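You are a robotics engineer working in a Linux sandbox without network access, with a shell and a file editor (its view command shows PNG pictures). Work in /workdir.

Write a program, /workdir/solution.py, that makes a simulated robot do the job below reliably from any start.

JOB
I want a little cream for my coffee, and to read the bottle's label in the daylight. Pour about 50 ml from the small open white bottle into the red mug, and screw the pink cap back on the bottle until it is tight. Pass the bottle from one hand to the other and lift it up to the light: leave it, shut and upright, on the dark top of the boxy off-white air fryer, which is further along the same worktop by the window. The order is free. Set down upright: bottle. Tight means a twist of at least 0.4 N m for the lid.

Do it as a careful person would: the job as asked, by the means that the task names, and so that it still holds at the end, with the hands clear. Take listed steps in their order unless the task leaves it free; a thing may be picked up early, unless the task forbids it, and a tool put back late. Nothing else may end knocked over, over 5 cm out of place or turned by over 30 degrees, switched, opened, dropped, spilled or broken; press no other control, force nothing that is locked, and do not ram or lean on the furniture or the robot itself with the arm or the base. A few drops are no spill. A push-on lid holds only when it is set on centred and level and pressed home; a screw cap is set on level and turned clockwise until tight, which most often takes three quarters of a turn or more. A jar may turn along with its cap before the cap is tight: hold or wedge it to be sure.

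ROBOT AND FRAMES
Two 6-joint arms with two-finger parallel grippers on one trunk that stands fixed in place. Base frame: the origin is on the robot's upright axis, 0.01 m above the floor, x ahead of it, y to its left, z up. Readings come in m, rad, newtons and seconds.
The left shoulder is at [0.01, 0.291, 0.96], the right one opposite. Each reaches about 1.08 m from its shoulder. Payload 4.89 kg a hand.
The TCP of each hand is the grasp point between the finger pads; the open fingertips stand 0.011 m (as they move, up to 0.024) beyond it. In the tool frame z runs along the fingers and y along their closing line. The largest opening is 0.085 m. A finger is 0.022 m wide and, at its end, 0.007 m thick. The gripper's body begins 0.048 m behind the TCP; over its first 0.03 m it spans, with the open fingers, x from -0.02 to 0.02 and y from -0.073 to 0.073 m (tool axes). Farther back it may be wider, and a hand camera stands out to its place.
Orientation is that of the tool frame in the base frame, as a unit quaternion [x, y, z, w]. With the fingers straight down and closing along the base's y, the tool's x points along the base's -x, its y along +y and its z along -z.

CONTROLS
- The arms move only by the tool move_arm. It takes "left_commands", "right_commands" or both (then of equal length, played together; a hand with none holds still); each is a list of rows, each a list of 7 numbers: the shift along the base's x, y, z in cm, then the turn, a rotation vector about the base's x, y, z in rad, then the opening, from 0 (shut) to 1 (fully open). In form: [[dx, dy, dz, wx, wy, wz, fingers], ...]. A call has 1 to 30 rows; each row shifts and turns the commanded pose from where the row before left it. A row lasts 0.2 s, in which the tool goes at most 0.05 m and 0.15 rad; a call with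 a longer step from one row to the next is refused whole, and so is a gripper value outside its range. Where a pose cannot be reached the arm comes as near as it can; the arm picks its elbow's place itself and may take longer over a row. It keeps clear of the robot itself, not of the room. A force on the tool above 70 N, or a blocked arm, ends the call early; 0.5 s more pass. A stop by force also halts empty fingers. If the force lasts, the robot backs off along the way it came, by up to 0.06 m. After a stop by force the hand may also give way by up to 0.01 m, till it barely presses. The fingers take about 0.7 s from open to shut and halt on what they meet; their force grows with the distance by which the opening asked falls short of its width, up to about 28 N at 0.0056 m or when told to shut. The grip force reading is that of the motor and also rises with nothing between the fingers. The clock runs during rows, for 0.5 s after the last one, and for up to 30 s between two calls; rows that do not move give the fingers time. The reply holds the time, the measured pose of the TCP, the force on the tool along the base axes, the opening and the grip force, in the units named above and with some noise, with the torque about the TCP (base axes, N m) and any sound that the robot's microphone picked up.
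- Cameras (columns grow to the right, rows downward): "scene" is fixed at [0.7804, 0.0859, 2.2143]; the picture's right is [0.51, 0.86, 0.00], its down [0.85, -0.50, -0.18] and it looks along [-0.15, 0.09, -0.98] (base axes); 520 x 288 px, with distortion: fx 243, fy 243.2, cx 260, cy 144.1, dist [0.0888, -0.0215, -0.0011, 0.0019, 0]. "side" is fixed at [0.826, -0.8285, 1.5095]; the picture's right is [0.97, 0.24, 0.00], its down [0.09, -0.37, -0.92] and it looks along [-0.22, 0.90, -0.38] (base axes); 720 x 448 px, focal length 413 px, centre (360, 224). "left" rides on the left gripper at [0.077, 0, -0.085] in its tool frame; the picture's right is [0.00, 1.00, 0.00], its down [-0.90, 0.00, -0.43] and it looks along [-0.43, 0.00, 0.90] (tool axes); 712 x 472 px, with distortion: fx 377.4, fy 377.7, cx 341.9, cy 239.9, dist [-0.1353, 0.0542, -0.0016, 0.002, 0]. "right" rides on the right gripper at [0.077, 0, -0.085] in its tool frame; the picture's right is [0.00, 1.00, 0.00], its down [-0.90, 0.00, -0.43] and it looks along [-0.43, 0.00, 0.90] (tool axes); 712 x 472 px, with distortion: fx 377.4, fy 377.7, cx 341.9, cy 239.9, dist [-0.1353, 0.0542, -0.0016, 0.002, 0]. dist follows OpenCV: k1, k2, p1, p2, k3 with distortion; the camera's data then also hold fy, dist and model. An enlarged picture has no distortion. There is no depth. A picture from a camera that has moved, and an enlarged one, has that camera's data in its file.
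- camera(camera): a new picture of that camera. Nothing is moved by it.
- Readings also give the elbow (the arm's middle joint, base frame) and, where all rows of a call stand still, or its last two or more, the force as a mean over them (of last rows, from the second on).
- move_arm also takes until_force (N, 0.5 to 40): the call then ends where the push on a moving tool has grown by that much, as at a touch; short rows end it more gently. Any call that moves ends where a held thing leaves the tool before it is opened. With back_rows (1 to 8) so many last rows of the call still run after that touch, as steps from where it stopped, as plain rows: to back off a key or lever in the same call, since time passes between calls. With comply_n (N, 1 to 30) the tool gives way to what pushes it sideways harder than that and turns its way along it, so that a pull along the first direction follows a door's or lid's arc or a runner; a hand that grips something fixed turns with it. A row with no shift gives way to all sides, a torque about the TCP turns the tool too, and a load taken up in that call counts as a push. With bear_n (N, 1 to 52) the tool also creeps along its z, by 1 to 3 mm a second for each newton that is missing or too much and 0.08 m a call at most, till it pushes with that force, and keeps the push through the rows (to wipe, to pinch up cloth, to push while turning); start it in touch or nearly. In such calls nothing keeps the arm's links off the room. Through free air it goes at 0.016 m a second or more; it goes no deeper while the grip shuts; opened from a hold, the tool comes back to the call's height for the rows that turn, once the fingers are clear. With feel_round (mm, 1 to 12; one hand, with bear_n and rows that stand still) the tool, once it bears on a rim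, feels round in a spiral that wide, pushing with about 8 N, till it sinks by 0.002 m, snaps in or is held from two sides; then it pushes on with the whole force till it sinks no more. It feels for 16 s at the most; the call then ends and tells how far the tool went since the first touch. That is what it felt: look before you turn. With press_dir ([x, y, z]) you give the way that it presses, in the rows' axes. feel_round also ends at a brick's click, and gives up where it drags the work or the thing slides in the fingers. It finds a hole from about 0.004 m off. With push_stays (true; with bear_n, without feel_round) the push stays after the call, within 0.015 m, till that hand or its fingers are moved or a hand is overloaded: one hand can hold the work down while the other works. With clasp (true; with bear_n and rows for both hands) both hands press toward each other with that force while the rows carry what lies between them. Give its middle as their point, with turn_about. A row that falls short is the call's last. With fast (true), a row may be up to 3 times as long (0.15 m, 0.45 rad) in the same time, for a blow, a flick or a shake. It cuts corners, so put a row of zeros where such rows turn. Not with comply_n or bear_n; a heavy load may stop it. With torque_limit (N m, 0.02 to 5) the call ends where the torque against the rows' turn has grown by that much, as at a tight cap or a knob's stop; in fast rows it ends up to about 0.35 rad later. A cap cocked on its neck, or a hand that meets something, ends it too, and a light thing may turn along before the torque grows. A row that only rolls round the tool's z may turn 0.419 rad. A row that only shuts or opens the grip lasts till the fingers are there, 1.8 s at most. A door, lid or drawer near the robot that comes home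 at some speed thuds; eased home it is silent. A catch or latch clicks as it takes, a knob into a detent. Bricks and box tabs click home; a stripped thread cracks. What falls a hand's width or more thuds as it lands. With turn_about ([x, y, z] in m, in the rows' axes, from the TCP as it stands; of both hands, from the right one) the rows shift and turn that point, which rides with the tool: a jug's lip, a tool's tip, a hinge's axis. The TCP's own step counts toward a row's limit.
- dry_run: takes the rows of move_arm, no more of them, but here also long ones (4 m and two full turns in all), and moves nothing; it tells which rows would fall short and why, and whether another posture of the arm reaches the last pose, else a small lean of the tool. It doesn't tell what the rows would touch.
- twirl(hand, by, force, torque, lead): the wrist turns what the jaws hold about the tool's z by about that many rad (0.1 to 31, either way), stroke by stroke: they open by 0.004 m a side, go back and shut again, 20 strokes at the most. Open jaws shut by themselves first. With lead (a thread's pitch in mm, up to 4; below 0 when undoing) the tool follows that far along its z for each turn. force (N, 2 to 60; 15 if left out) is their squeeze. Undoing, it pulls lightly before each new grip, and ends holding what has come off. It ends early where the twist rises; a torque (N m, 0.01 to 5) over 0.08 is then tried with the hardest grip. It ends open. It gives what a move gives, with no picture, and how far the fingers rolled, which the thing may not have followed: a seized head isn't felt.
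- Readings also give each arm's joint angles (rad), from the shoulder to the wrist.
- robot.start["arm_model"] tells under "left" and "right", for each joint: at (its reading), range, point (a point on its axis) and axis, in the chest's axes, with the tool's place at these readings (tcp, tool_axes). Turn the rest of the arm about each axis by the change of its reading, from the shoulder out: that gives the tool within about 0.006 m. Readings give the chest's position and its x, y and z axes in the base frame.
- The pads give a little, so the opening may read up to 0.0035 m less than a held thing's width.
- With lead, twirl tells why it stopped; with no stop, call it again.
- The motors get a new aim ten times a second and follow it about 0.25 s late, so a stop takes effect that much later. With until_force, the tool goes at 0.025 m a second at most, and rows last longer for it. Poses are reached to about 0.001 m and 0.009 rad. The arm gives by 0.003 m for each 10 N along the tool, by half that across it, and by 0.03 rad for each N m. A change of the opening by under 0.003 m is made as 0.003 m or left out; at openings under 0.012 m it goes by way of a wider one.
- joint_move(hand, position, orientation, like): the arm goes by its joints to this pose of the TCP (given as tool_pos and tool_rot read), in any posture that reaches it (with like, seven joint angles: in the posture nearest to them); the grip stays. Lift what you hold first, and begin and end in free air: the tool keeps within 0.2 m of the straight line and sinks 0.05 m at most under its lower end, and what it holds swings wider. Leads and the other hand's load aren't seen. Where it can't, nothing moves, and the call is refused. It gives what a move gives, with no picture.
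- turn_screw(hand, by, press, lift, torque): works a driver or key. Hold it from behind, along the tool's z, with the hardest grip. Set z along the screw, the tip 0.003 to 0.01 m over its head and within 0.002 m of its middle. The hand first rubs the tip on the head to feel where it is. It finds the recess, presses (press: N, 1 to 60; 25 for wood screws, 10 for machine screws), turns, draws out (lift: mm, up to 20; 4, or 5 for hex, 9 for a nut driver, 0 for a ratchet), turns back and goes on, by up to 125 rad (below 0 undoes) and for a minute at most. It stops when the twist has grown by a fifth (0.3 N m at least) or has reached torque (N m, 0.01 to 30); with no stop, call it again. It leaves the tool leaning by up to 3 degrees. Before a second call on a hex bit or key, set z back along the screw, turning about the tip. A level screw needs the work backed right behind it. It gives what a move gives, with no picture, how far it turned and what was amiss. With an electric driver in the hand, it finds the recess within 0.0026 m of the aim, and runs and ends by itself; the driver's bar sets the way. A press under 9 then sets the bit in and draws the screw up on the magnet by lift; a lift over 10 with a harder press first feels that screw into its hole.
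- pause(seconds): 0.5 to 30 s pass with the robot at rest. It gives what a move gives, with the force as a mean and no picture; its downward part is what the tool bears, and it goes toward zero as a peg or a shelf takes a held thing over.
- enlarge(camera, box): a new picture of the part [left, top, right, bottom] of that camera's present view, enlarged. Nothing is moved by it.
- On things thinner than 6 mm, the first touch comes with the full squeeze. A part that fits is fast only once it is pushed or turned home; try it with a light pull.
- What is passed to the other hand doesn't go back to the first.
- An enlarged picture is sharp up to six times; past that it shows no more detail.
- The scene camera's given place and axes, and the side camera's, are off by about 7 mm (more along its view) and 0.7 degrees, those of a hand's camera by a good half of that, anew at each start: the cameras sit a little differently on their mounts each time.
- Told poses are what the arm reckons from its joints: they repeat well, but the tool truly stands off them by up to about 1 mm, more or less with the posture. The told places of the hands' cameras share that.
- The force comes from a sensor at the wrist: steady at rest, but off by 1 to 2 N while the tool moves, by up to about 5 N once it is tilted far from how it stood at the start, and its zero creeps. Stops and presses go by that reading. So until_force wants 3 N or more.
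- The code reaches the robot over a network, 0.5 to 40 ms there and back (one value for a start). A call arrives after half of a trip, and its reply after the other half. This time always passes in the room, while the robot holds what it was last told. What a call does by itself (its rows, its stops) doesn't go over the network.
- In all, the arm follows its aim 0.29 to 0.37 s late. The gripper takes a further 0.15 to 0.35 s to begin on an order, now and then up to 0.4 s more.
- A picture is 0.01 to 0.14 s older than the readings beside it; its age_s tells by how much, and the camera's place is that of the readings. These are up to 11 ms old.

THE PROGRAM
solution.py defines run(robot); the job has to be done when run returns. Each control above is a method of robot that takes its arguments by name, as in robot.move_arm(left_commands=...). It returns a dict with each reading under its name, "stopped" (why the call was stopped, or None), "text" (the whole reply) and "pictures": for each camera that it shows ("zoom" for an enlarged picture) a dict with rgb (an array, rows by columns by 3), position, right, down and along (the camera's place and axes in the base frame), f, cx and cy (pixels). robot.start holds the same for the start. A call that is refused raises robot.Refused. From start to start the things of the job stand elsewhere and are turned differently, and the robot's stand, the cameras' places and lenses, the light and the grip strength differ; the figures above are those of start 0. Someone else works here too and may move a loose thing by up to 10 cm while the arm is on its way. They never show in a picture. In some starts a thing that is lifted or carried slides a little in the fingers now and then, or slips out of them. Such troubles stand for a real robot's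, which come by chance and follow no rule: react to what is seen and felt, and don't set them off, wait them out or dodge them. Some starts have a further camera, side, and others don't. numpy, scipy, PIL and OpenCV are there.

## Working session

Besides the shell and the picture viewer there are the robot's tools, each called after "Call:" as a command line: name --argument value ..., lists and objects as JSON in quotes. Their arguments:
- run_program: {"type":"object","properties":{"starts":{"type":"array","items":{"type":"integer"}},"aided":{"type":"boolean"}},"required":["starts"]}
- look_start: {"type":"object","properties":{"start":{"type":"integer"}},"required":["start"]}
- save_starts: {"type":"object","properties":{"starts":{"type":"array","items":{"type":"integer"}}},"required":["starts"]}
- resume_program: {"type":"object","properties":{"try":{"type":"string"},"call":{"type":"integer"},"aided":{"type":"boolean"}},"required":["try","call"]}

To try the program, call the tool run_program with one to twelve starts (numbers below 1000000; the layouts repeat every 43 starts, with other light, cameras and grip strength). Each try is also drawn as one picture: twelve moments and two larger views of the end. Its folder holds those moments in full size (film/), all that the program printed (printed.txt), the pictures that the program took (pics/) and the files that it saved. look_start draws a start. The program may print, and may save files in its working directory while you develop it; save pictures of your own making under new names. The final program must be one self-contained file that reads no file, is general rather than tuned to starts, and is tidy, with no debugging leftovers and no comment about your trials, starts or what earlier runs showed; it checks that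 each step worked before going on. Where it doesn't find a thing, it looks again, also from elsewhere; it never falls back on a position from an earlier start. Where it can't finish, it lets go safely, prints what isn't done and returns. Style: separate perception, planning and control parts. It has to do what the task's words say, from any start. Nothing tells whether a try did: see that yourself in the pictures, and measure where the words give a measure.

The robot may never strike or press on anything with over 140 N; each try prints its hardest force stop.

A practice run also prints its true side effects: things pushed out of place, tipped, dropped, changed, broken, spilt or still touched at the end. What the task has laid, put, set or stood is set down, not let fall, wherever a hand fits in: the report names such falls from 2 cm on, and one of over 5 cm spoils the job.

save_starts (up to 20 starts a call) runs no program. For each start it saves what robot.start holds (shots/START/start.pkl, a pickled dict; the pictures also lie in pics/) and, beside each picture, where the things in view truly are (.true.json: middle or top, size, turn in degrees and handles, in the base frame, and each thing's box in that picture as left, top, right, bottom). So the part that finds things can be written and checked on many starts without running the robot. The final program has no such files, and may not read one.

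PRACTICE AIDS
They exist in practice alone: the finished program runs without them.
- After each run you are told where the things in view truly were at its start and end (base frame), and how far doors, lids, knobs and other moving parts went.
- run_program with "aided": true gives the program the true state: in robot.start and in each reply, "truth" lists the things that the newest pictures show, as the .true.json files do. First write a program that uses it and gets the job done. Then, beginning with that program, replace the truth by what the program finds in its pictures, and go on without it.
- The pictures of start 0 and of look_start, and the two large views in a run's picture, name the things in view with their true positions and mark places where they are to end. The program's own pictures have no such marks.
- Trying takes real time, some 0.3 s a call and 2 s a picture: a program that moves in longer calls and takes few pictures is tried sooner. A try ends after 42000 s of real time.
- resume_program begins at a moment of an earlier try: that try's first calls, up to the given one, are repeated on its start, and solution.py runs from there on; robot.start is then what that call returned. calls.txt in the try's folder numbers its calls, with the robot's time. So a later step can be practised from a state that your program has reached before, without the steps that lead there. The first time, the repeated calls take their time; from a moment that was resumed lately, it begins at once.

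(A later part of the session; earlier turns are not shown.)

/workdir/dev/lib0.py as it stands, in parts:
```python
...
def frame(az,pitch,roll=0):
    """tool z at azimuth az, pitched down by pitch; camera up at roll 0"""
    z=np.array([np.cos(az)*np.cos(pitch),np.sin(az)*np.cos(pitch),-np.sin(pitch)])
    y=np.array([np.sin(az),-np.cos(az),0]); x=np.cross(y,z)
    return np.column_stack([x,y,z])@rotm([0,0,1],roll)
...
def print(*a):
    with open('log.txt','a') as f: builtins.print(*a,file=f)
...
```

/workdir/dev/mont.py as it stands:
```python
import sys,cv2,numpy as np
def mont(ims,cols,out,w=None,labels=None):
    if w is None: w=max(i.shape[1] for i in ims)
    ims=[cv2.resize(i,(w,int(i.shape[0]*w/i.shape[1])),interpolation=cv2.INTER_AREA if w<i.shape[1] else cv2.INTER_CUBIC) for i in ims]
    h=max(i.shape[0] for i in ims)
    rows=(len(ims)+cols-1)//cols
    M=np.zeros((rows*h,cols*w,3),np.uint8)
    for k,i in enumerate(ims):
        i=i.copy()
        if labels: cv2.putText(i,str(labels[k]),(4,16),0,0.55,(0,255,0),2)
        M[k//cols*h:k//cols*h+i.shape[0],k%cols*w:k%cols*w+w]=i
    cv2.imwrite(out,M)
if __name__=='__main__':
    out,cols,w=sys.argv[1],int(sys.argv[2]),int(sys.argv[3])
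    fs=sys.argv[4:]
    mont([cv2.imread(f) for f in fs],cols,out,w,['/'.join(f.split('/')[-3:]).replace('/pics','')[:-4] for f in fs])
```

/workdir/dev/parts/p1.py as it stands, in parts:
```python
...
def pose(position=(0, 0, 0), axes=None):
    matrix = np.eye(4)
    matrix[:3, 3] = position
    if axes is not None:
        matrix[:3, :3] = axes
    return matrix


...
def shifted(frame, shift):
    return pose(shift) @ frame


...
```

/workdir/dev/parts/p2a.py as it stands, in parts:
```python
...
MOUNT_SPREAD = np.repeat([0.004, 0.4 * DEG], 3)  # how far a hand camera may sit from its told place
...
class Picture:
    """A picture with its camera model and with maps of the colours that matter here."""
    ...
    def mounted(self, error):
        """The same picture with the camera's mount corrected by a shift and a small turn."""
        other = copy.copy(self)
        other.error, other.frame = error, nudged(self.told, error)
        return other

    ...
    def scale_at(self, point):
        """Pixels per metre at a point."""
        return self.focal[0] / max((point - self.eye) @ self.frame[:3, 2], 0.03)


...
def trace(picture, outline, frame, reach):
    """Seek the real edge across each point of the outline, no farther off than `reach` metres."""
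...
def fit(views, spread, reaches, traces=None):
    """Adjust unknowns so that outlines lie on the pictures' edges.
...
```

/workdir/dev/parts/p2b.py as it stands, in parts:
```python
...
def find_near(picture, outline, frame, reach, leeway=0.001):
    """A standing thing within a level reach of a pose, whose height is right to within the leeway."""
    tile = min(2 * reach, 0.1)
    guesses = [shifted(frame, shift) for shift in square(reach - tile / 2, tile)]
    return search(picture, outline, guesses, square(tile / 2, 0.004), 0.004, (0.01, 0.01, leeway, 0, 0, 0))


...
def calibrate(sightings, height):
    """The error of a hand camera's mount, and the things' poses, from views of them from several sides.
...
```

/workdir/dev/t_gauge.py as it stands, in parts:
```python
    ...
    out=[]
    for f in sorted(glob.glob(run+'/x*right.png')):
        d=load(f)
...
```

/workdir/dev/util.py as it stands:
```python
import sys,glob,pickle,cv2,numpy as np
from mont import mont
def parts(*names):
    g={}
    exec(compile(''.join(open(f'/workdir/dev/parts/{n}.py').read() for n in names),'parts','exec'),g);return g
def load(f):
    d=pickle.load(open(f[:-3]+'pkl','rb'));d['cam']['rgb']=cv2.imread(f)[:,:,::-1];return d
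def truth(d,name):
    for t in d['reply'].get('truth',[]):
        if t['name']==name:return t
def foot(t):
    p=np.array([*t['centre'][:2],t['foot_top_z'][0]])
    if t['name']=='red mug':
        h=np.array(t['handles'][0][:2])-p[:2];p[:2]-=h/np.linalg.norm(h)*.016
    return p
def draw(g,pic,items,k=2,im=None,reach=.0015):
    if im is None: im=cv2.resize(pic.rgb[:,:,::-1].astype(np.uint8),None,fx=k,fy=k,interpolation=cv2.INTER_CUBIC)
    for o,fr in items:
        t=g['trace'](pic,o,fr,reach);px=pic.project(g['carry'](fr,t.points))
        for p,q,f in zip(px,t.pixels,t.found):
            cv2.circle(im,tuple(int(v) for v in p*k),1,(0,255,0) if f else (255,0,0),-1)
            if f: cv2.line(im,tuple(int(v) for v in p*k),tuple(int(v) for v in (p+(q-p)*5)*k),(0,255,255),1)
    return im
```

Call:
run_program --starts '[431,433]' --aided true

```text
start 431: the program ran to its end; ended at 343 s after 238 calls; force stops 0; side effects: cream bottle is still touched; picture: runs/015_start431/film.png
truly, at the start (base frame, m): cream bottle middle [0.876, -0.047, 0.989], turned -167.0 degrees; red mug middle [0.771, -0.229, 0.956], turned 89.0 degrees; air fryer middle [0.871, 0.449, 1.06], turned -84.0 degrees
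truly, at the end (base frame, m): cream bottle middle [0.499, 0.239, 1.17], turned -75.0 degrees; red mug middle [0.771, -0.229, 0.956], turned 89.0 degrees; air fryer middle [0.871, 0.449, 1.06], turned -84.0 degrees; air fryer timer dial middle [0.73, 0.376, 1.146], turned to 0.0 degrees (shut 0.0, open 270.0); sugar bowl middle [0.745, 0.154, 0.935], turned 6.0 degrees; air fryer temperature dial middle [0.719, 0.492, 1.146], turned to 0.0 degrees (shut 0.0, open 270.0); lid middle [0.798, 0.029, 0.918], turned 6.0 degrees; air fryer basket middle [0.785, 0.44, 0.996], slid to 0.0 (shut 0.0, open 0.195); sugar spoon middle [0.838, 0.175, 0.914], turned 5.0 degrees
truly, parts that move: air fryer timer dial turns from 0 (shut) to 270 (open) degrees: 0 at the start, 0 to 0 on the way, 0 at the end; air fryer temperature dial turns from 0 (shut) to 270 (open) degrees: 0 at the start, 0 to 0 on the way, 0 at the end; can crusher ram slides from 0 (shut) to 100 (open) mm: 0 at the start, 0 to 0 on the way, 0 at the end; can crusher lever turns from 0 (shut) to 125 (open) degrees: 0 at the start, 0 to 0 on the way, 0 at the end; air fryer basket slides from 0 (shut) to 195 (open) mm: 0 at the start, 0 to 0 on the way, 0 at the end
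Stopped because the cap did not go onto the bottle. Not done: screwing the cap on, standing the bottle on the air fryer.

start 433: the program ran to its end; ended at 191 s after 160 calls; force stops 0; side effects: cream bottle is still touched; cream bottle/cap is still touched; picture: runs/015_start433/film.png
truly, at the start (base frame, m): cream bottle middle [0.848, -0.143, 0.978], turned 126.0 degrees; red mug middle [0.792, -0.285, 0.945], turned 30.0 degrees; air fryer middle [0.857, 0.291, 1.049], turned -84.0 degrees; air fryer timer dial middle [0.717, 0.217, 1.135], turned to 0.0 degrees (shut 0.0, open 270.0)
truly, at the end (base frame, m): cream bottle middle [0.542, -0.001, 1.165], turned -162.0 degrees; red mug middle [0.792, -0.285, 0.945], turned 30.0 degrees; air fryer middle [0.857, 0.291, 1.049], turned -84.0 degrees; lid middle [0.514, -0.026, 1.297], turned -178.0 degrees; air fryer timer dial middle [0.717, 0.217, 1.135], turned to 0.0 degrees (shut 0.0, open 270.0); sugar bowl middle [0.744, -0.003, 0.924], turned -4.0 degrees; air fryer temperature dial middle [0.704, 0.332, 1.135], turned to 0.0 degrees (shut 0.0, open 270.0); sugar spoon middle [0.84, 0.001, 0.903], turned -4.0 degrees; air fryer basket middle [0.771, 0.281, 0.985], slid to 0.0 (shut 0.0, open 0.195)
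truly, parts that move: air fryer timer dial turns from 0 (shut) to 270 (open) degrees: 0 at the start, 0 to 0 on the way, 0 at the end; air fryer temperature dial turns from 0 (shut) to 270 (open) degrees: 0 at the start, 0 to 0 on the way, 0 at the end; can crusher ram slides from 0 (shut) to 100 (open) mm: 0 at the start, 0 to 0 on the way, 0 at the end; air fryer basket slides from 0 (shut) to 195 (open) mm: 0 at the start, 0 to 0 on the way, 0 at the end; can crusher lever turns from 0 (shut) to 125 (open) degrees: 0 at the start, 0 to 0 on the way, 0 at the end; food box cupboard right door turns from 0 (shut) to 95 (open) degrees: 0 at the start, 0 to 0 on the way, 0 at the end
solution.py:346: RuntimeWarning: Mean of empty slice.
  across = normals * max(1.2, width * picture.scale_at(points.mean(axis=0)))
  ret = um.true_divide(
solution.py:362: RuntimeWarning: Mean of empty slice.
  scores = contrast(picture, outline, guess, shifts, 0.6 * step).mean(axis=1)
Stopped because the right hand did not arrive: the pose is out of its reach. Not done: screwing the cap on, standing the bottle on the air fryer.
```

```bash
cd /workdir && cut -c1-170 runs/015_start431/log.txt | head -135
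```

```text
[0|0.0] >> work
[1|2.0] >> locate_fryer
[3|3.4]    T cream bottle [0.876, -0.047, 0.989] 0
[3|3.4]    T red mug [0.771, -0.229, 0.956] 0
[3|3.4] find_fryer -> q=0.89 [865.6, 449.4, 918.7] z[0.0, 0.0, 1.0]
[4|5.7] >> survey
[6|8.1] >> survey_closely
[8|12.3]    T lid [0.798, 0.029, 0.918] 0
[12|18.8] calibrate -> ([0.0001, 0.0026, -0.0, 0.0033, 0.0133, -0.003], ([874.7, -46.0, 913.5] z[0.0, 0.0, 1.0], [796.8, 29.1, 913.5] z[0.0, 0.0, 1.0], [755.0, -228.2, 91
[12|18.8] survey_closely -> True
[15|30.9] >> close_in
[15|30.9] >> confirm
[16|30.9] find_near bottle -> q=0.97 [872.3, -46.2, 912.4] z[0.0, 0.0, 1.0]
[16|30.9] calibrate -> ([0.0012, 0.0008, 0.0023, -0.0001, 0.01, -0.0042], ([875.0, -46.1, 912.2] z[0.0, 0.0, 1.0], [797.8, 28.8, 912.2] z[0.0, 0.0, 1.0], [756.0, -228.0, 
[16|30.9] confirm bottle -> True
[18|32.3] find_near bottle -> q=0.96 [875.3, -46.2, 910.8] z[0.0, 0.0, 1.0]
[20|33.9] find_near bottle -> q=0.94 [875.9, -46.6, 912.0] z[0.0, 0.0, 1.0]
[20|33.9] close_in -> True
[20|33.9] >> lift_off
[21|35.9]    F right move_arm [875.1, -45.4, 989.9] R [-0.2, -4.8, -0.5] 0.57 0.0591 L [0.3, 0.6, 0.2] 0.0 0.0853 roll 0.0
[23|36.7]    T cream bottle [0.876, -0.048, 1.001] 0
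[23|36.7] find_held -> q=0.96 [875.9, -47.3, 923.1] z[0.005, -0.006, 1.0]
[25|37.8]    T cream bottle [0.876, -0.047, 1.018] 0
[25|37.8] find_held -> q=0.97 [875.8, -47.1, 940.8] z[0.002, 0.002, 1.0]
[27|39.2]    T cream bottle [0.875, -0.047, 1.049] 0
[27|39.2] find_held -> q=0.96 [875.2, -47.9, 971.1] z[0.001, 0.002, 1.0]
[29|40.9]    T cream bottle [0.876, -0.047, 1.11] 0
[29|40.9] find_held -> q=0.95 [875.9, -46.8, 1032.0] z[0.004, -0.006, 1.0]
[29|40.9] lift_off -> True
[29|40.9] >> run
[31|45.2]    T cream bottle [0.719, -0.164, 1.091] 55
[31|45.2] find_held -> q=0.93 [686.0, -107.8, 1045.1] z[0.413, -0.707, 0.574]
[31|45.2] find_near mug -> q=0.89 [756.1, -227.9, 909.0] z[0.0, 0.0, 1.0]
[31|45.2] >> dose
[34|48.3] OBS 62.0 True 0.0 q 0.57 grip 78.8
[37|50.7] OBS 62.0 True 0.0 q 0.59 grip 78.9
[40|53.2] OBS 62.0 True 0.0 q 0.6 grip 78.8
[40|53.2] >> trickle
[43|55.7] OBS 62.0 True 0.0 q 0.58 grip 78.9
[46|58.3] OBS 63.2 True 0.0 q 0.55 grip 79.0
[49|60.8] OBS 64.4 True 0.0 q 0.53 grip 79.0
[52|63.5] OBS 65.6 True 0.0 q 0.48 grip 78.5
[55|66.1] OBS 66.8 True 0.0 q 0.48 grip 78.7
[58|68.6] OBS 68.0 True 0.0 q 0.49 grip 78.7
[61|71.2] OBS 69.2 True 0.0 q 0.47 grip 78.8
[64|73.9] OBS 70.4 True 0.0 q 0.47 grip 78.9
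[67|76.6] OBS 71.6 True 0.0 q 0.45 grip 78.9
[70|79.2] OBS 72.8 True 0.0 q 0.44 grip 78.7
[73|81.7] OBS 74.0 True 0.0 q 0.45 grip 78.7
[76|84.4] OBS 75.2 True 0.0 q 0.47 grip 78.4
[79|86.8] OBS 76.4 True 0.0 q 0.47 grip 78.6
[82|89.5] OBS 77.6 True 0.0 q 0.45 grip 78.9
[85|92.2] OBS 78.8 True 0.0 q 0.44 grip 78.9
[88|94.7] OBS 80.0 True 0.0 q 0.46 grip 78.7
[91|97.3] OBS 81.2 True 13.0 q 0.37 grip 78.4
[94|99.8] OBS 82.1 True 22.8 q 0.43 grip 78.5
[97|102.3] OBS 82.8 True 28.5 q 0.41 grip 78.6
[100|104.7] OBS 83.3 True 35.0 q 0.46 grip 78.6
[103|107.2] OBS 83.7 True 39.1 q 0.36 grip 78.8
[106|109.7] OBS 83.9 True 44.0 q 0.42 grip 78.8
[109|112.1] OBS 84.1 True 48.9 q 0.46 grip 78.7
[109|112.1] trickle -> True
[112|114.8] OBS 70.1 True 46.4 q 0.45 grip 78.8
[115|117.3] OBS 70.1 True 46.4 q 0.44 grip 78.7
[118|119.7] OBS 70.1 True 46.4 q 0.44 grip 78.8
[118|119.7] dose -> True
[119|122.9] >> pass_to
[123|131.1]    T cream bottle [0.539, -0.001, 1.17] 0
[123|131.1] find_held -> q=0.86 [540.0, -1.6, 1092.1] z[-0.002, 0.005, 1.0]
[125|133.3] find_near bottle -> q=0.85 [535.0, 0.2, 1087.7] z[-0.002, 0.007, 1.0]
[126|133.3]    T cream bottle [0.54, -0.002, 1.17] 0
[126|133.3] find_held -> q=0.86 [540.3, -1.5, 1092.0] z[-0.003, 0.003, 1.0]
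[128|137.8]    F left move_arm [540.1, -1.5, 1135.0] R [2.7, -5.1, -2.0] 0.17 0.0591 L [-1.3, 2.0, 1.2] -0.31 0.0583 roll 0.34
[129|137.8] find_held -> q=0.84 [541.4, -1.0, 1091.9] z[-0.008, 0.002, 1.0]
[130|139.6]    F right move_arm [539.1, -0.4, 1171.3] R [3.3, -3.3, 0.3] 0.0 0.0853 L [-2.5, 0.6, 1.0] -0.09 0.0583 roll -0.19
[132|141.4]    T cream bottle [0.541, -0.002, 1.17] 0
[132|141.4] find_held -> q=0.56 [542.3, -2.2, 1091.1] z[0.002, 0.001, 1.0]
[133|143.5] >> run
[133|143.5] >> fetch
[137|154.6] >> close_in
[137|154.6] >> confirm
[138|154.6]    T cream bottle [0.499, 0.239, 1.171] 0
[138|154.6] find_near cap -> q=1.00 [798.5, 30.8, 912.1] z[0.0, 0.0, 1.0]
[138|154.6] calibrate -> ([0.0013, 0.0005, 0.0021, -0.0008, 0.0095, -0.0036], ())
[138|154.6] confirm cap -> False
[138|154.6] close_in -> False
[139|157.8] >> survey
[141|160.1] >> survey_closely
[147|170.4] calibrate -> ([0.0011, 0.001, 0.0027, 0.0007, 0.0103, -0.0042], ([875.1, -46.1, 911.9] z[0.0, 0.0, 1.0], [797.8, 28.7, 911.9] z[0.0, 0.0, 1.0], [755.6, -227.8
[147|170.4] survey_closely -> True
[147|170.4] fetch -> False
[147|170.4] >> fetch
[150|180.3] >> close_in
[150|180.3] >> confirm
[151|180.3]    T cream bottle [0.499, 0.24, 1.17] 0
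[151|180.3] find_near cap -> q=1.00 [797.3, 30.1, 911.3] z[0.0, 0.0, 1.0]
[151|180.3] calibrate -> ([0.0008, 0.0009, 0.0023, 0.0003, 0.0111, -0.0049], ())
[151|180.3] confirm cap -> False
[151|180.3] close_in -> False
[152|183.5] >> survey
[154|185.7] >> survey_closely
[160|195.7] calibrate -> ([0.0015, 0.0017, 0.004, 0.0043, 0.0096, -0.0036], ([876.6, -45.9, 910.7] z[0.0, 0.0, 1.0], [799.3, 29.0, 910.7] z[0.0, 0.0, 1.0], [757.0, -227.5
[160|195.7] survey_closely -> True
[160|195.7] fetch -> False
[160|195.7] >> fetch
[163|204.7] >> close_in
[163|204.7] >> confirm
[164|204.7]    T cream bottle [0.499, 0.239, 1.169] 1
[164|204.7] find_near cap -> q=1.00 [797.6, 31.3, 910.2] z[0.0, 0.0, 1.0]
[164|204.7] calibrate -> ([0.0011, 0.0018, 0.0037, 0.0042, 0.0106, -0.0045], ())
[164|204.7] confirm cap -> False
[164|204.7] close_in -> False
[165|207.2] >> survey
[167|209.5] >> survey_closely
[173|219.5] calibrate -> ([0.0013, 0.0011, 0.0027, 0.0012, 0.0095, -0.0039], ([875.4, -46.1, 911.7] z[0.0, 0.0, 1.0], [798.1, 28.6, 911.7] z[0.0, 0.0, 1.0], [755.8, -227.
[173|219.5] survey_closely -> True
[173|219.5] fetch -> False
[173|219.5] >> fetch
[176|228.5] >> close_in
[176|228.5] >> confirm
[177|228.5]    T cream bottle [0.499, 0.239, 1.17] 0
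[177|228.5] find_near cap -> q=1.00 [797.5, 30.9, 911.3] z[0.0, 0.0, 1.0]
[177|228.5] calibrate -> ([0.0012, 0.0011, 0.0026, 0.0011, 0.0098, -0.0042], ())
[177|228.5] confirm cap -> False
[177|228.5] close_in -> False
[178|230.9] >> survey
[180|233.1]    T cream bottle [0.5, 0.239, 1.17] 0
[180|233.1] >> survey_closely
[186|243.2] calibrate -> ([0.0013, 0.0012, 0.0028, 0.0014, 0.0093, -0.0042], ([875.3, -46.1, 911.7] z[0.0, 0.0, 1.0], [798.0, 28.6, 911.7] z[0.0, 0.0, 1.0], [755.8, -227.
[186|243.2] survey_closely -> True
[186|243.2] fetch -> False
[186|243.2] >> fetch
[189|253.2] >> close_in
[189|253.2] >> confirm
[190|253.2]    T cream bottle [0.499, 0.239, 1.17] 0
```

```bash
cd /workdir && cut -c1-170 runs/015_start433/log.txt | sed -n '/>> dose/,$p' | head -130
```

```text
[31|44.9] >> dose
[34|48.1] OBS 62.0 True 0.0 q 0.57 grip 78.4
[37|50.6] OBS 62.0 True 0.0 q 0.56 grip 78.3
[40|53.2] OBS 62.0 True 0.0 q 0.57 grip 78.3
[40|53.2] >> trickle
[43|55.7] OBS 62.0 True 0.0 q 0.58 grip 78.1
[46|58.5] OBS 63.2 True 0.0 q 0.58 grip 78.2
[49|61.3] OBS 64.4 True 0.0 q 0.53 grip 78.3
[52|64.8] OBS 65.6 True 0.0 q 0.54 grip 78.2
[55|67.7] OBS 66.8 True 0.0 q 0.55 grip 78.4
[58|71.3] OBS 68.0 True 0.0 q 0.52 grip 78.2
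[61|74.1] OBS 69.2 True 0.0 q 0.54 grip 78.1
[64|76.9] OBS 70.4 True 0.0 q 0.52 grip 78.4
[67|79.6] OBS 71.6 True 0.0 q 0.54 grip 78.2
[70|82.2] OBS 72.8 True 0.0 q 0.51 grip 78.5
[73|85.0] OBS 74.0 True 0.0 q 0.54 grip 78.0
[76|87.5] OBS 75.2 True 0.0 q 0.52 grip 78.0
[79|90.5] OBS 76.4 True 0.0 q 0.53 grip 77.9
[82|93.0] OBS 77.6 True 0.0 q 0.51 grip 78.2
[85|95.6] OBS 78.8 True 0.0 q 0.53 grip 78.3
[88|98.4] OBS 80.0 True 0.0 q 0.48 grip 78.2
[91|101.1] OBS 81.2 True None q 0.48 grip 78.4
[94|103.7] OBS 81.6 True 24.4 q 0.48 grip 78.3
[97|106.2] OBS 81.8 True 26.9 q 0.46 grip 78.4
[100|108.8] OBS 82.5 True 37.5 q 0.48 grip 78.5
[103|111.3] OBS 82.7 True 38.3 q 0.48 grip 78.5
[106|113.9] OBS 83.1 True 41.5 q 0.49 grip 78.3
[109|116.5] OBS 83.3 True 50.5 q 0.49 grip 78.3
[109|116.5] trickle -> True
[112|119.5] OBS 69.3 True 48.9 q 0.53 grip 78.3
[115|122.0] OBS 69.3 True 51.3 q 0.54 grip 78.1
[118|124.6] OBS 69.3 True 52.1 q 0.53 grip 78.3
[118|124.6] dose -> True
[119|127.8] >> pass_to
[123|136.6]    T cream bottle [0.54, 0.001, 1.157] 0
[123|136.6] find_held -> q=0.79 [540.0, 0.7, 1078.3] z[-0.007, 0.001, 1.0]
[125|138.8]    T cream bottle [0.54, 0.001, 1.158] 0
[125|138.8] find_near bottle -> q=0.90 [539.2, 8.7, 1083.9] z[-0.007, 0.001, 1.0]
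[126|138.8] find_held -> q=0.80 [540.2, 0.4, 1078.6] z[-0.007, 0.002, 1.0]
[128|143.6]    F left move_arm [540.5, 0.6, 1119.2] R [-1.3, -0.5, -0.9] -0.07 0.0576 L [2.8, 2.7, -0.2] -0.04 0.0587 roll 0.34
[129|143.6] find_held -> q=0.78 [540.4, 0.7, 1078.2] z[-0.007, 0.003, 1.0]
[130|145.5]    F right move_arm [541.1, -0.0, 1157.1] R [5.4, 1.7, 2.2] 0.07 0.0844 L [-2.3, 1.1, -0.7] -0.17 0.0587 roll -0.2
[132|147.4]    T cream bottle [0.539, 0.001, 1.157] 0
[132|147.4] find_held -> q=0.52 [539.0, 0.3, 1077.6] z[-0.002, -0.002, 1.0]
[133|149.6] >> run
[133|149.6] >> fetch
[137|160.7] >> close_in
[137|160.7] >> confirm
[138|160.7]    T cream bottle [0.5, 0.241, 1.158] 1
[138|160.7] find_near cap -> q=1.00 [775.4, -135.3, 898.6] z[0.0, 0.0, 1.0]
[138|160.7] calibrate -> ([0.0018, -0.002, 0.0026, 0.0038, -0.003, -0.0027], ([847.8, -142.6, 898.5] z[0.0, 0.0, 1.0], [775.2, -135.6, 898.5] z[0.0, 0.0, 1.0], [783.6, -2
[138|160.7] confirm cap -> True
[139|162.4] >> confirm
[140|162.4] find_near cap -> q=1.00 [775.8, -135.6, 898.9] z[0.0, 0.0, 1.0]
[140|162.4] calibrate -> ([0.0022, -0.0025, 0.0024, 0.0023, -0.0039, -0.0014], ([847.9, -142.7, 898.7] z[0.0, 0.0, 1.0], [775.3, -135.5, 898.7] z[0.0, 0.0, 1.0], [783.3, 
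[140|162.4] confirm cap -> True
[142|164.7] find_near cap -> q=0.98 [775.4, -135.6, 899.4] z[0.0, 0.0, 1.0]
[142|164.7] close_in -> True
[143|166.4]    F right move_arm [775.3, -135.7, 923.5] R [0.2, 0.2, 1.6] 0.0 0.0369 L [1.4, 1.3, -0.4] -0.18 0.0587 roll -0.18
[146|173.9] fetch -> True
[146|173.9] >> aim
[148|176.5]    T cream bottle [0.54, 0.001, 1.158] 0
[148|176.5]    T lid [0.399, -0.3, 1.242] 0
[148|176.5] find_held -> q=0.47 [542.5, -9.5, 1072.9] z[-0.054, 0.137, 0.989]
[150|179.8]    T lid [0.53, 0.017, 1.267] 8
[152|180.7]    T lid [0.531, 0.018, 1.267] 8
[154|183.8]    T lid [0.531, 0.016, 1.266] 9
[156|187.0]    T lid [0.533, 0.016, 1.266] 9
[156|187.0] find_cap_and_neck -> (q=0.80 [-0.4, 0.0, 24.4] z[0.014, -0.012, -1.0], q=0.22 [548.6, -20.1, 1074.9] z[-0.036, 0.134, 0.99])
[156|187.0] aim -> False
[156|187.0] >> aim
[158|188.2]    T cream bottle [0.542, -0.001, 1.165] 8
[158|188.2] find_held -> q=0.48 [551.7, -18.1, 1071.7] z[-0.144, 0.242, 0.959]
[158|188.2] !! aim the left hand's load slipped
[160|191.1] TEXT right hand out of reach, approached as far as the arm can: row 4 (row 4: joint 6 at its end (1 is at the shoulder); short by 0.007 m and 0.052 rad)
[160|191.1] !! run the right hand did not arrive: the pose is out of its reach
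[160|191.1] !! work the right hand did not arrive: the pose is out of its reach
[160|191.1] >> let_go_safely
```

```bash
cd /workdir && R=runs/015_start433; python3 dev/mont.py /tmp/m.png 3 530 $R/x125_left.png $R/x132_left.png $R/x148_left.png $R/x129_right.png $R/x150_right.png $R/x154_rightZ.png
```

```text
(no output)
```

View /tmp/m.png

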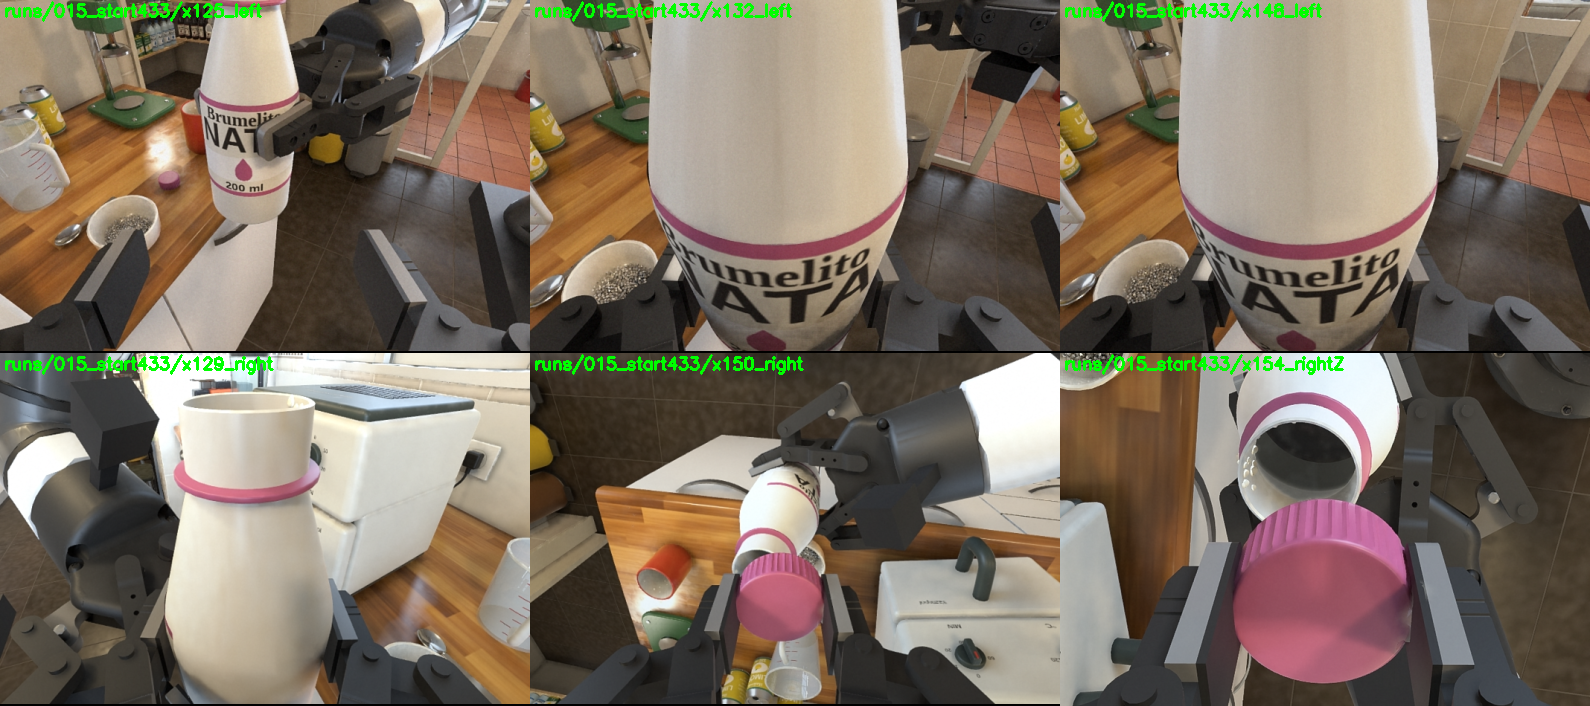

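```bash
cd /workdir && cat > dev/t_cal2.py <<'EOF'
from util import *
import time
g=parts('p1','p2a','p2b');globals().update({k:v for k,v in g.items() if not k.startswith('__')})
O={'cream bottle':bottle_outline,'red mug':mug_outline,'lid':cap_outline}
def cal2(sightings,height,floor,perpic=0):
    outlines = list(dict.fromkeys(o for _, o, _ in sightings));pics=list(dict.fromkeys(p for p,_,_ in sightings))
    middles = [np.mean([s.frame[:2, 3] for _, o, s in sightings if o is outline], axis=0) for outline in outlines];n=7+2*len(outlines)
    frames=lambda x:{o: pose((*(m + s), height + x[6])) for o, m, s in zip(outlines, middles, x[7:n].reshape(-1, 2))}
    def views(x):
        F=frames(x);return [(p.mounted(x[:6]), o, shifted(F[o],x[n+3*pics.index(p):][:3]) if perpic else F[o]) for p,o,_ in sightings]
    spread = np.concatenate([MOUNT_SPREAD, np.full(1 + 2 * len(outlines), 0.02),np.full(3*len(pics) if perpic else 0,perpic)])
    traces = [trace(p,o,s.frame, 0.0015) for p,o,s in sightings]
    if floor: traces=[t._replace(noise=floor*p.scale_at(s.frame[:3,3])) for t,(p,o,s) in zip(traces,sightings)]
    x,sh=fit(views,spread,(),traces);return x[:6],frames(x),min(a/s.quality for a,(_,_,s) in zip(sh,sightings))
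E={}
for run in sorted(sum((glob.glob(a) for a in sys.argv[1:]),[])):
    fs=sorted(glob.glob(run+'/x*right.png'));D=[load(f) for f in fs]
    caps=[d for d in D[8:] if d['held'] is None and d['tool'][2,2]<-.99][:2];D=D[:5]+caps
    P=[Picture(d['cam']) for d in D]
    T={n:foot(truth(d,n)) for d in D for n in O if truth(d,n) and (n!='cream bottle' or d not in [] and any(d is e for e in D[:4]))}
    S=[[(p,o,s) for n,o in O.items() if n in T for s in [find_near(p,o,pose(T[n]),.02,.005)] if s.quality>.5] for p in P]
    for use in ((1,2,3),(1,2,3,4),tuple(range(1,len(D)))):
        ss=sum((S[k] if k<4 else [e for e in S[k] if e[1] is (bottle_outline if k==4 else cap_outline)] for k in use),[]);out=[]
        for nm,fn in dict(old=lambda:(*calibrate(ss,.9),1),ls=lambda:cal2(ss,.9,0),fl5=lambda:cal2(ss,.9,.0005),fl10=lambda:cal2(ss,.9,.001),pp=lambda:cal2(ss,.9,0,.0005)).items():
            e,F,m=fn();er=np.mean([F[o][:3,3]-T[n] for n,o in O.items() if o in F and n!='red mug'],axis=0)*1000 if F else np.full(3,np.nan)
            out+=[nm,er.round(1).tolist(),round(m,2)];E.setdefault((min(len(use),5),nm),[]).append(np.linalg.norm(er))
        print(run[5:],len(use),*out)
for k,v in E.items():print(k,np.nanmean(v).round(2),end=';')
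EOF
python3 dev/t_cal2.py 'runs/014_*' 'runs/015_*'
```

```text
014_start431 3 old [1.7, 0.5, -0.8] 1 ls [1.4, 0.5, -0.7] 0.98 fl5 [1.3, 0.4, -0.6] 0.94 fl10 [1.4, 0.5, -0.5] 1.0 pp [1.0, 0.4, 0.3] 0.99
014_start431 4 old [nan, nan, nan] 1 ls [0.3, 0.5, 0.5] 0.82 fl5 [0.2, 0.6, 0.6] 0.76 fl10 [0.3, 0.6, 0.6] 0.99 pp [0.4, 0.8, 0.5] 0.99
014_start431 4 old [nan, nan, nan] 1 ls [0.3, 0.5, 0.5] 0.82 fl5 [0.2, 0.6, 0.6] 0.76 fl10 [0.3, 0.6, 0.6] 0.99 pp [0.4, 0.8, 0.5] 0.99
014_start433 3 old [-0.2, 0.5, 0.0] 1 ls [-0.3, 0.5, 0.1] 0.97 fl5 [-0.3, 0.5, 0.1] 0.91 fl10 [-0.3, 0.6, 0.1] 1.0 pp [-0.4, 0.5, 0.3] 0.97
014_start433 4 old [-0.0, 0.4, -0.1] 1 ls [-0.1, 0.4, -0.1] 0.94 fl5 [-0.1, 0.4, -0.1] 0.89 fl10 [-0.1, 0.5, -0.1] 1.0 pp [-0.1, 0.4, -0.1] 0.98
014_start433 4 old [-0.0, 0.4, -0.1] 1 ls [-0.1, 0.4, -0.1] 0.94 fl5 [-0.1, 0.4, -0.1] 0.89 fl10 [-0.1, 0.5, -0.1] 1.0 pp [-0.1, 0.4, -0.1] 0.98
014_start449 3 old [-0.2, 0.2, -1.5] 1 ls [-0.2, 0.2, -1.4] 0.98 fl5 [-0.2, 0.2, -1.5] 0.97 fl10 [-0.3, 0.2, -1.3] 1.0 pp [-1.3, 0.5, 0.3] 0.98
014_start449 4 old [-0.7, 0.2, -0.6] 1 ls [-0.7, 0.2, -0.7] 0.97 fl5 [-0.6, 0.2, -0.7] 0.95 fl10 [-0.7, 0.2, -0.6] 1.01 pp [-1.4, 0.4, 0.3] 0.98
014_start449 4 old [-0.7, 0.2, -0.6] 1 ls [-0.7, 0.2, -0.7] 0.97 fl5 [-0.6, 0.2, -0.7] 0.95 fl10 [-0.7, 0.2, -0.6] 1.01 pp [-1.4, 0.4, 0.3] 0.98
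014_start463 3 old [-0.6, 0.6, 0.1] 1 ls [-0.5, 0.5, 0.1] 0.96 fl5 [-0.4, 0.5, 0.0] 0.91 fl10 [-0.5, 0.5, 0.1] 1.0 pp [-1.3, 0.5, 1.4] 0.98
014_start463 4 old [-0.0, 0.5, -0.3] 1 ls [0.0, 0.5, -0.3] 0.98 fl5 [0.0, 0.5, -0.4] 0.92 fl10 [0.0, 0.5, -0.3] 1.0 pp [-0.2, 0.3, -0.0] 0.98
014_start463 4 old [-0.0, 0.5, -0.3] 1 ls [0.0, 0.5, -0.3] 0.98 fl5 [0.0, 0.5, -0.4] 0.92 fl10 [0.0, 0.5, -0.3] 1.0 pp [-0.2, 0.3, -0.0] 0.98
015_start431 3 old [-1.2, 0.6, 3.5] 1 ls [-1.2, 0.6, 3.3] 0.99 fl5 [-1.3, 0.5, 3.4] 0.99 fl10 [-1.1, 0.6, 3.4] 1.0 pp [-1.0, 0.6, 2.9] 0.99
015_start431 4 old [-0.6, 0.3, 2.2] 1 ls [-0.6, 0.3, 2.1] 0.97 fl5 [-0.7, 0.3, 2.2] 0.95 fl10 [-0.6, 0.3, 2.1] 1.0 pp [-0.1, 0.6, 1.4] 0.99
015_start431 6 old [nan, nan, nan] 1 ls [-0.5, 0.8, 2.0] 0.56 fl5 [-0.6, 0.7, 2.1] 0.69 fl10 [-0.5, 0.8, 2.1] 1.0 pp [-0.0, 0.9, 1.4] 0.99
015_start433 3 old [-0.1, 0.3, -0.8] 1 ls [-0.1, 0.3, -0.7] 0.96 fl5 [-0.1, 0.3, -0.7] 0.93 fl10 [-0.2, 0.4, -0.6] 1.0 pp [-0.4, 0.3, -0.2] 0.97
015_start433 4 old [-0.2, 0.3, -0.5] 1 ls [-0.2, 0.3, -0.5] 0.96 fl5 [-0.2, 0.3, -0.5] 0.95 fl10 [-0.2, 0.4, -0.4] 1.0 pp [-0.4, 0.3, -0.2] 0.95
015_start433 6 old [0.1, 0.4, -0.3] 1 ls [0.1, 0.4, -0.3] 0.96 fl5 [0.1, 0.4, -0.4] 0.93 fl10 [0.1, 0.4, -0.4] 1.0 pp [0.0, 0.3, -0.4] 0.96
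(3, 'old') 1.56;(3, 'ls') 1.46;(3, 'fl5') 1.46;(3, 'fl10') 1.43;(3, 'pp') 1.49;(4, 'old') 0.84;(4, 'ls') 0.84;(4, 'fl5') 0.87;(4, 'fl10') 0.87;(4, 'pp') 0.86;(5, 'old') 0.51;(5, 'ls') 1.39;(5, 'fl5') 1.46;(5, 'fl10') 1.44;(5, 'pp') 1.09;
```

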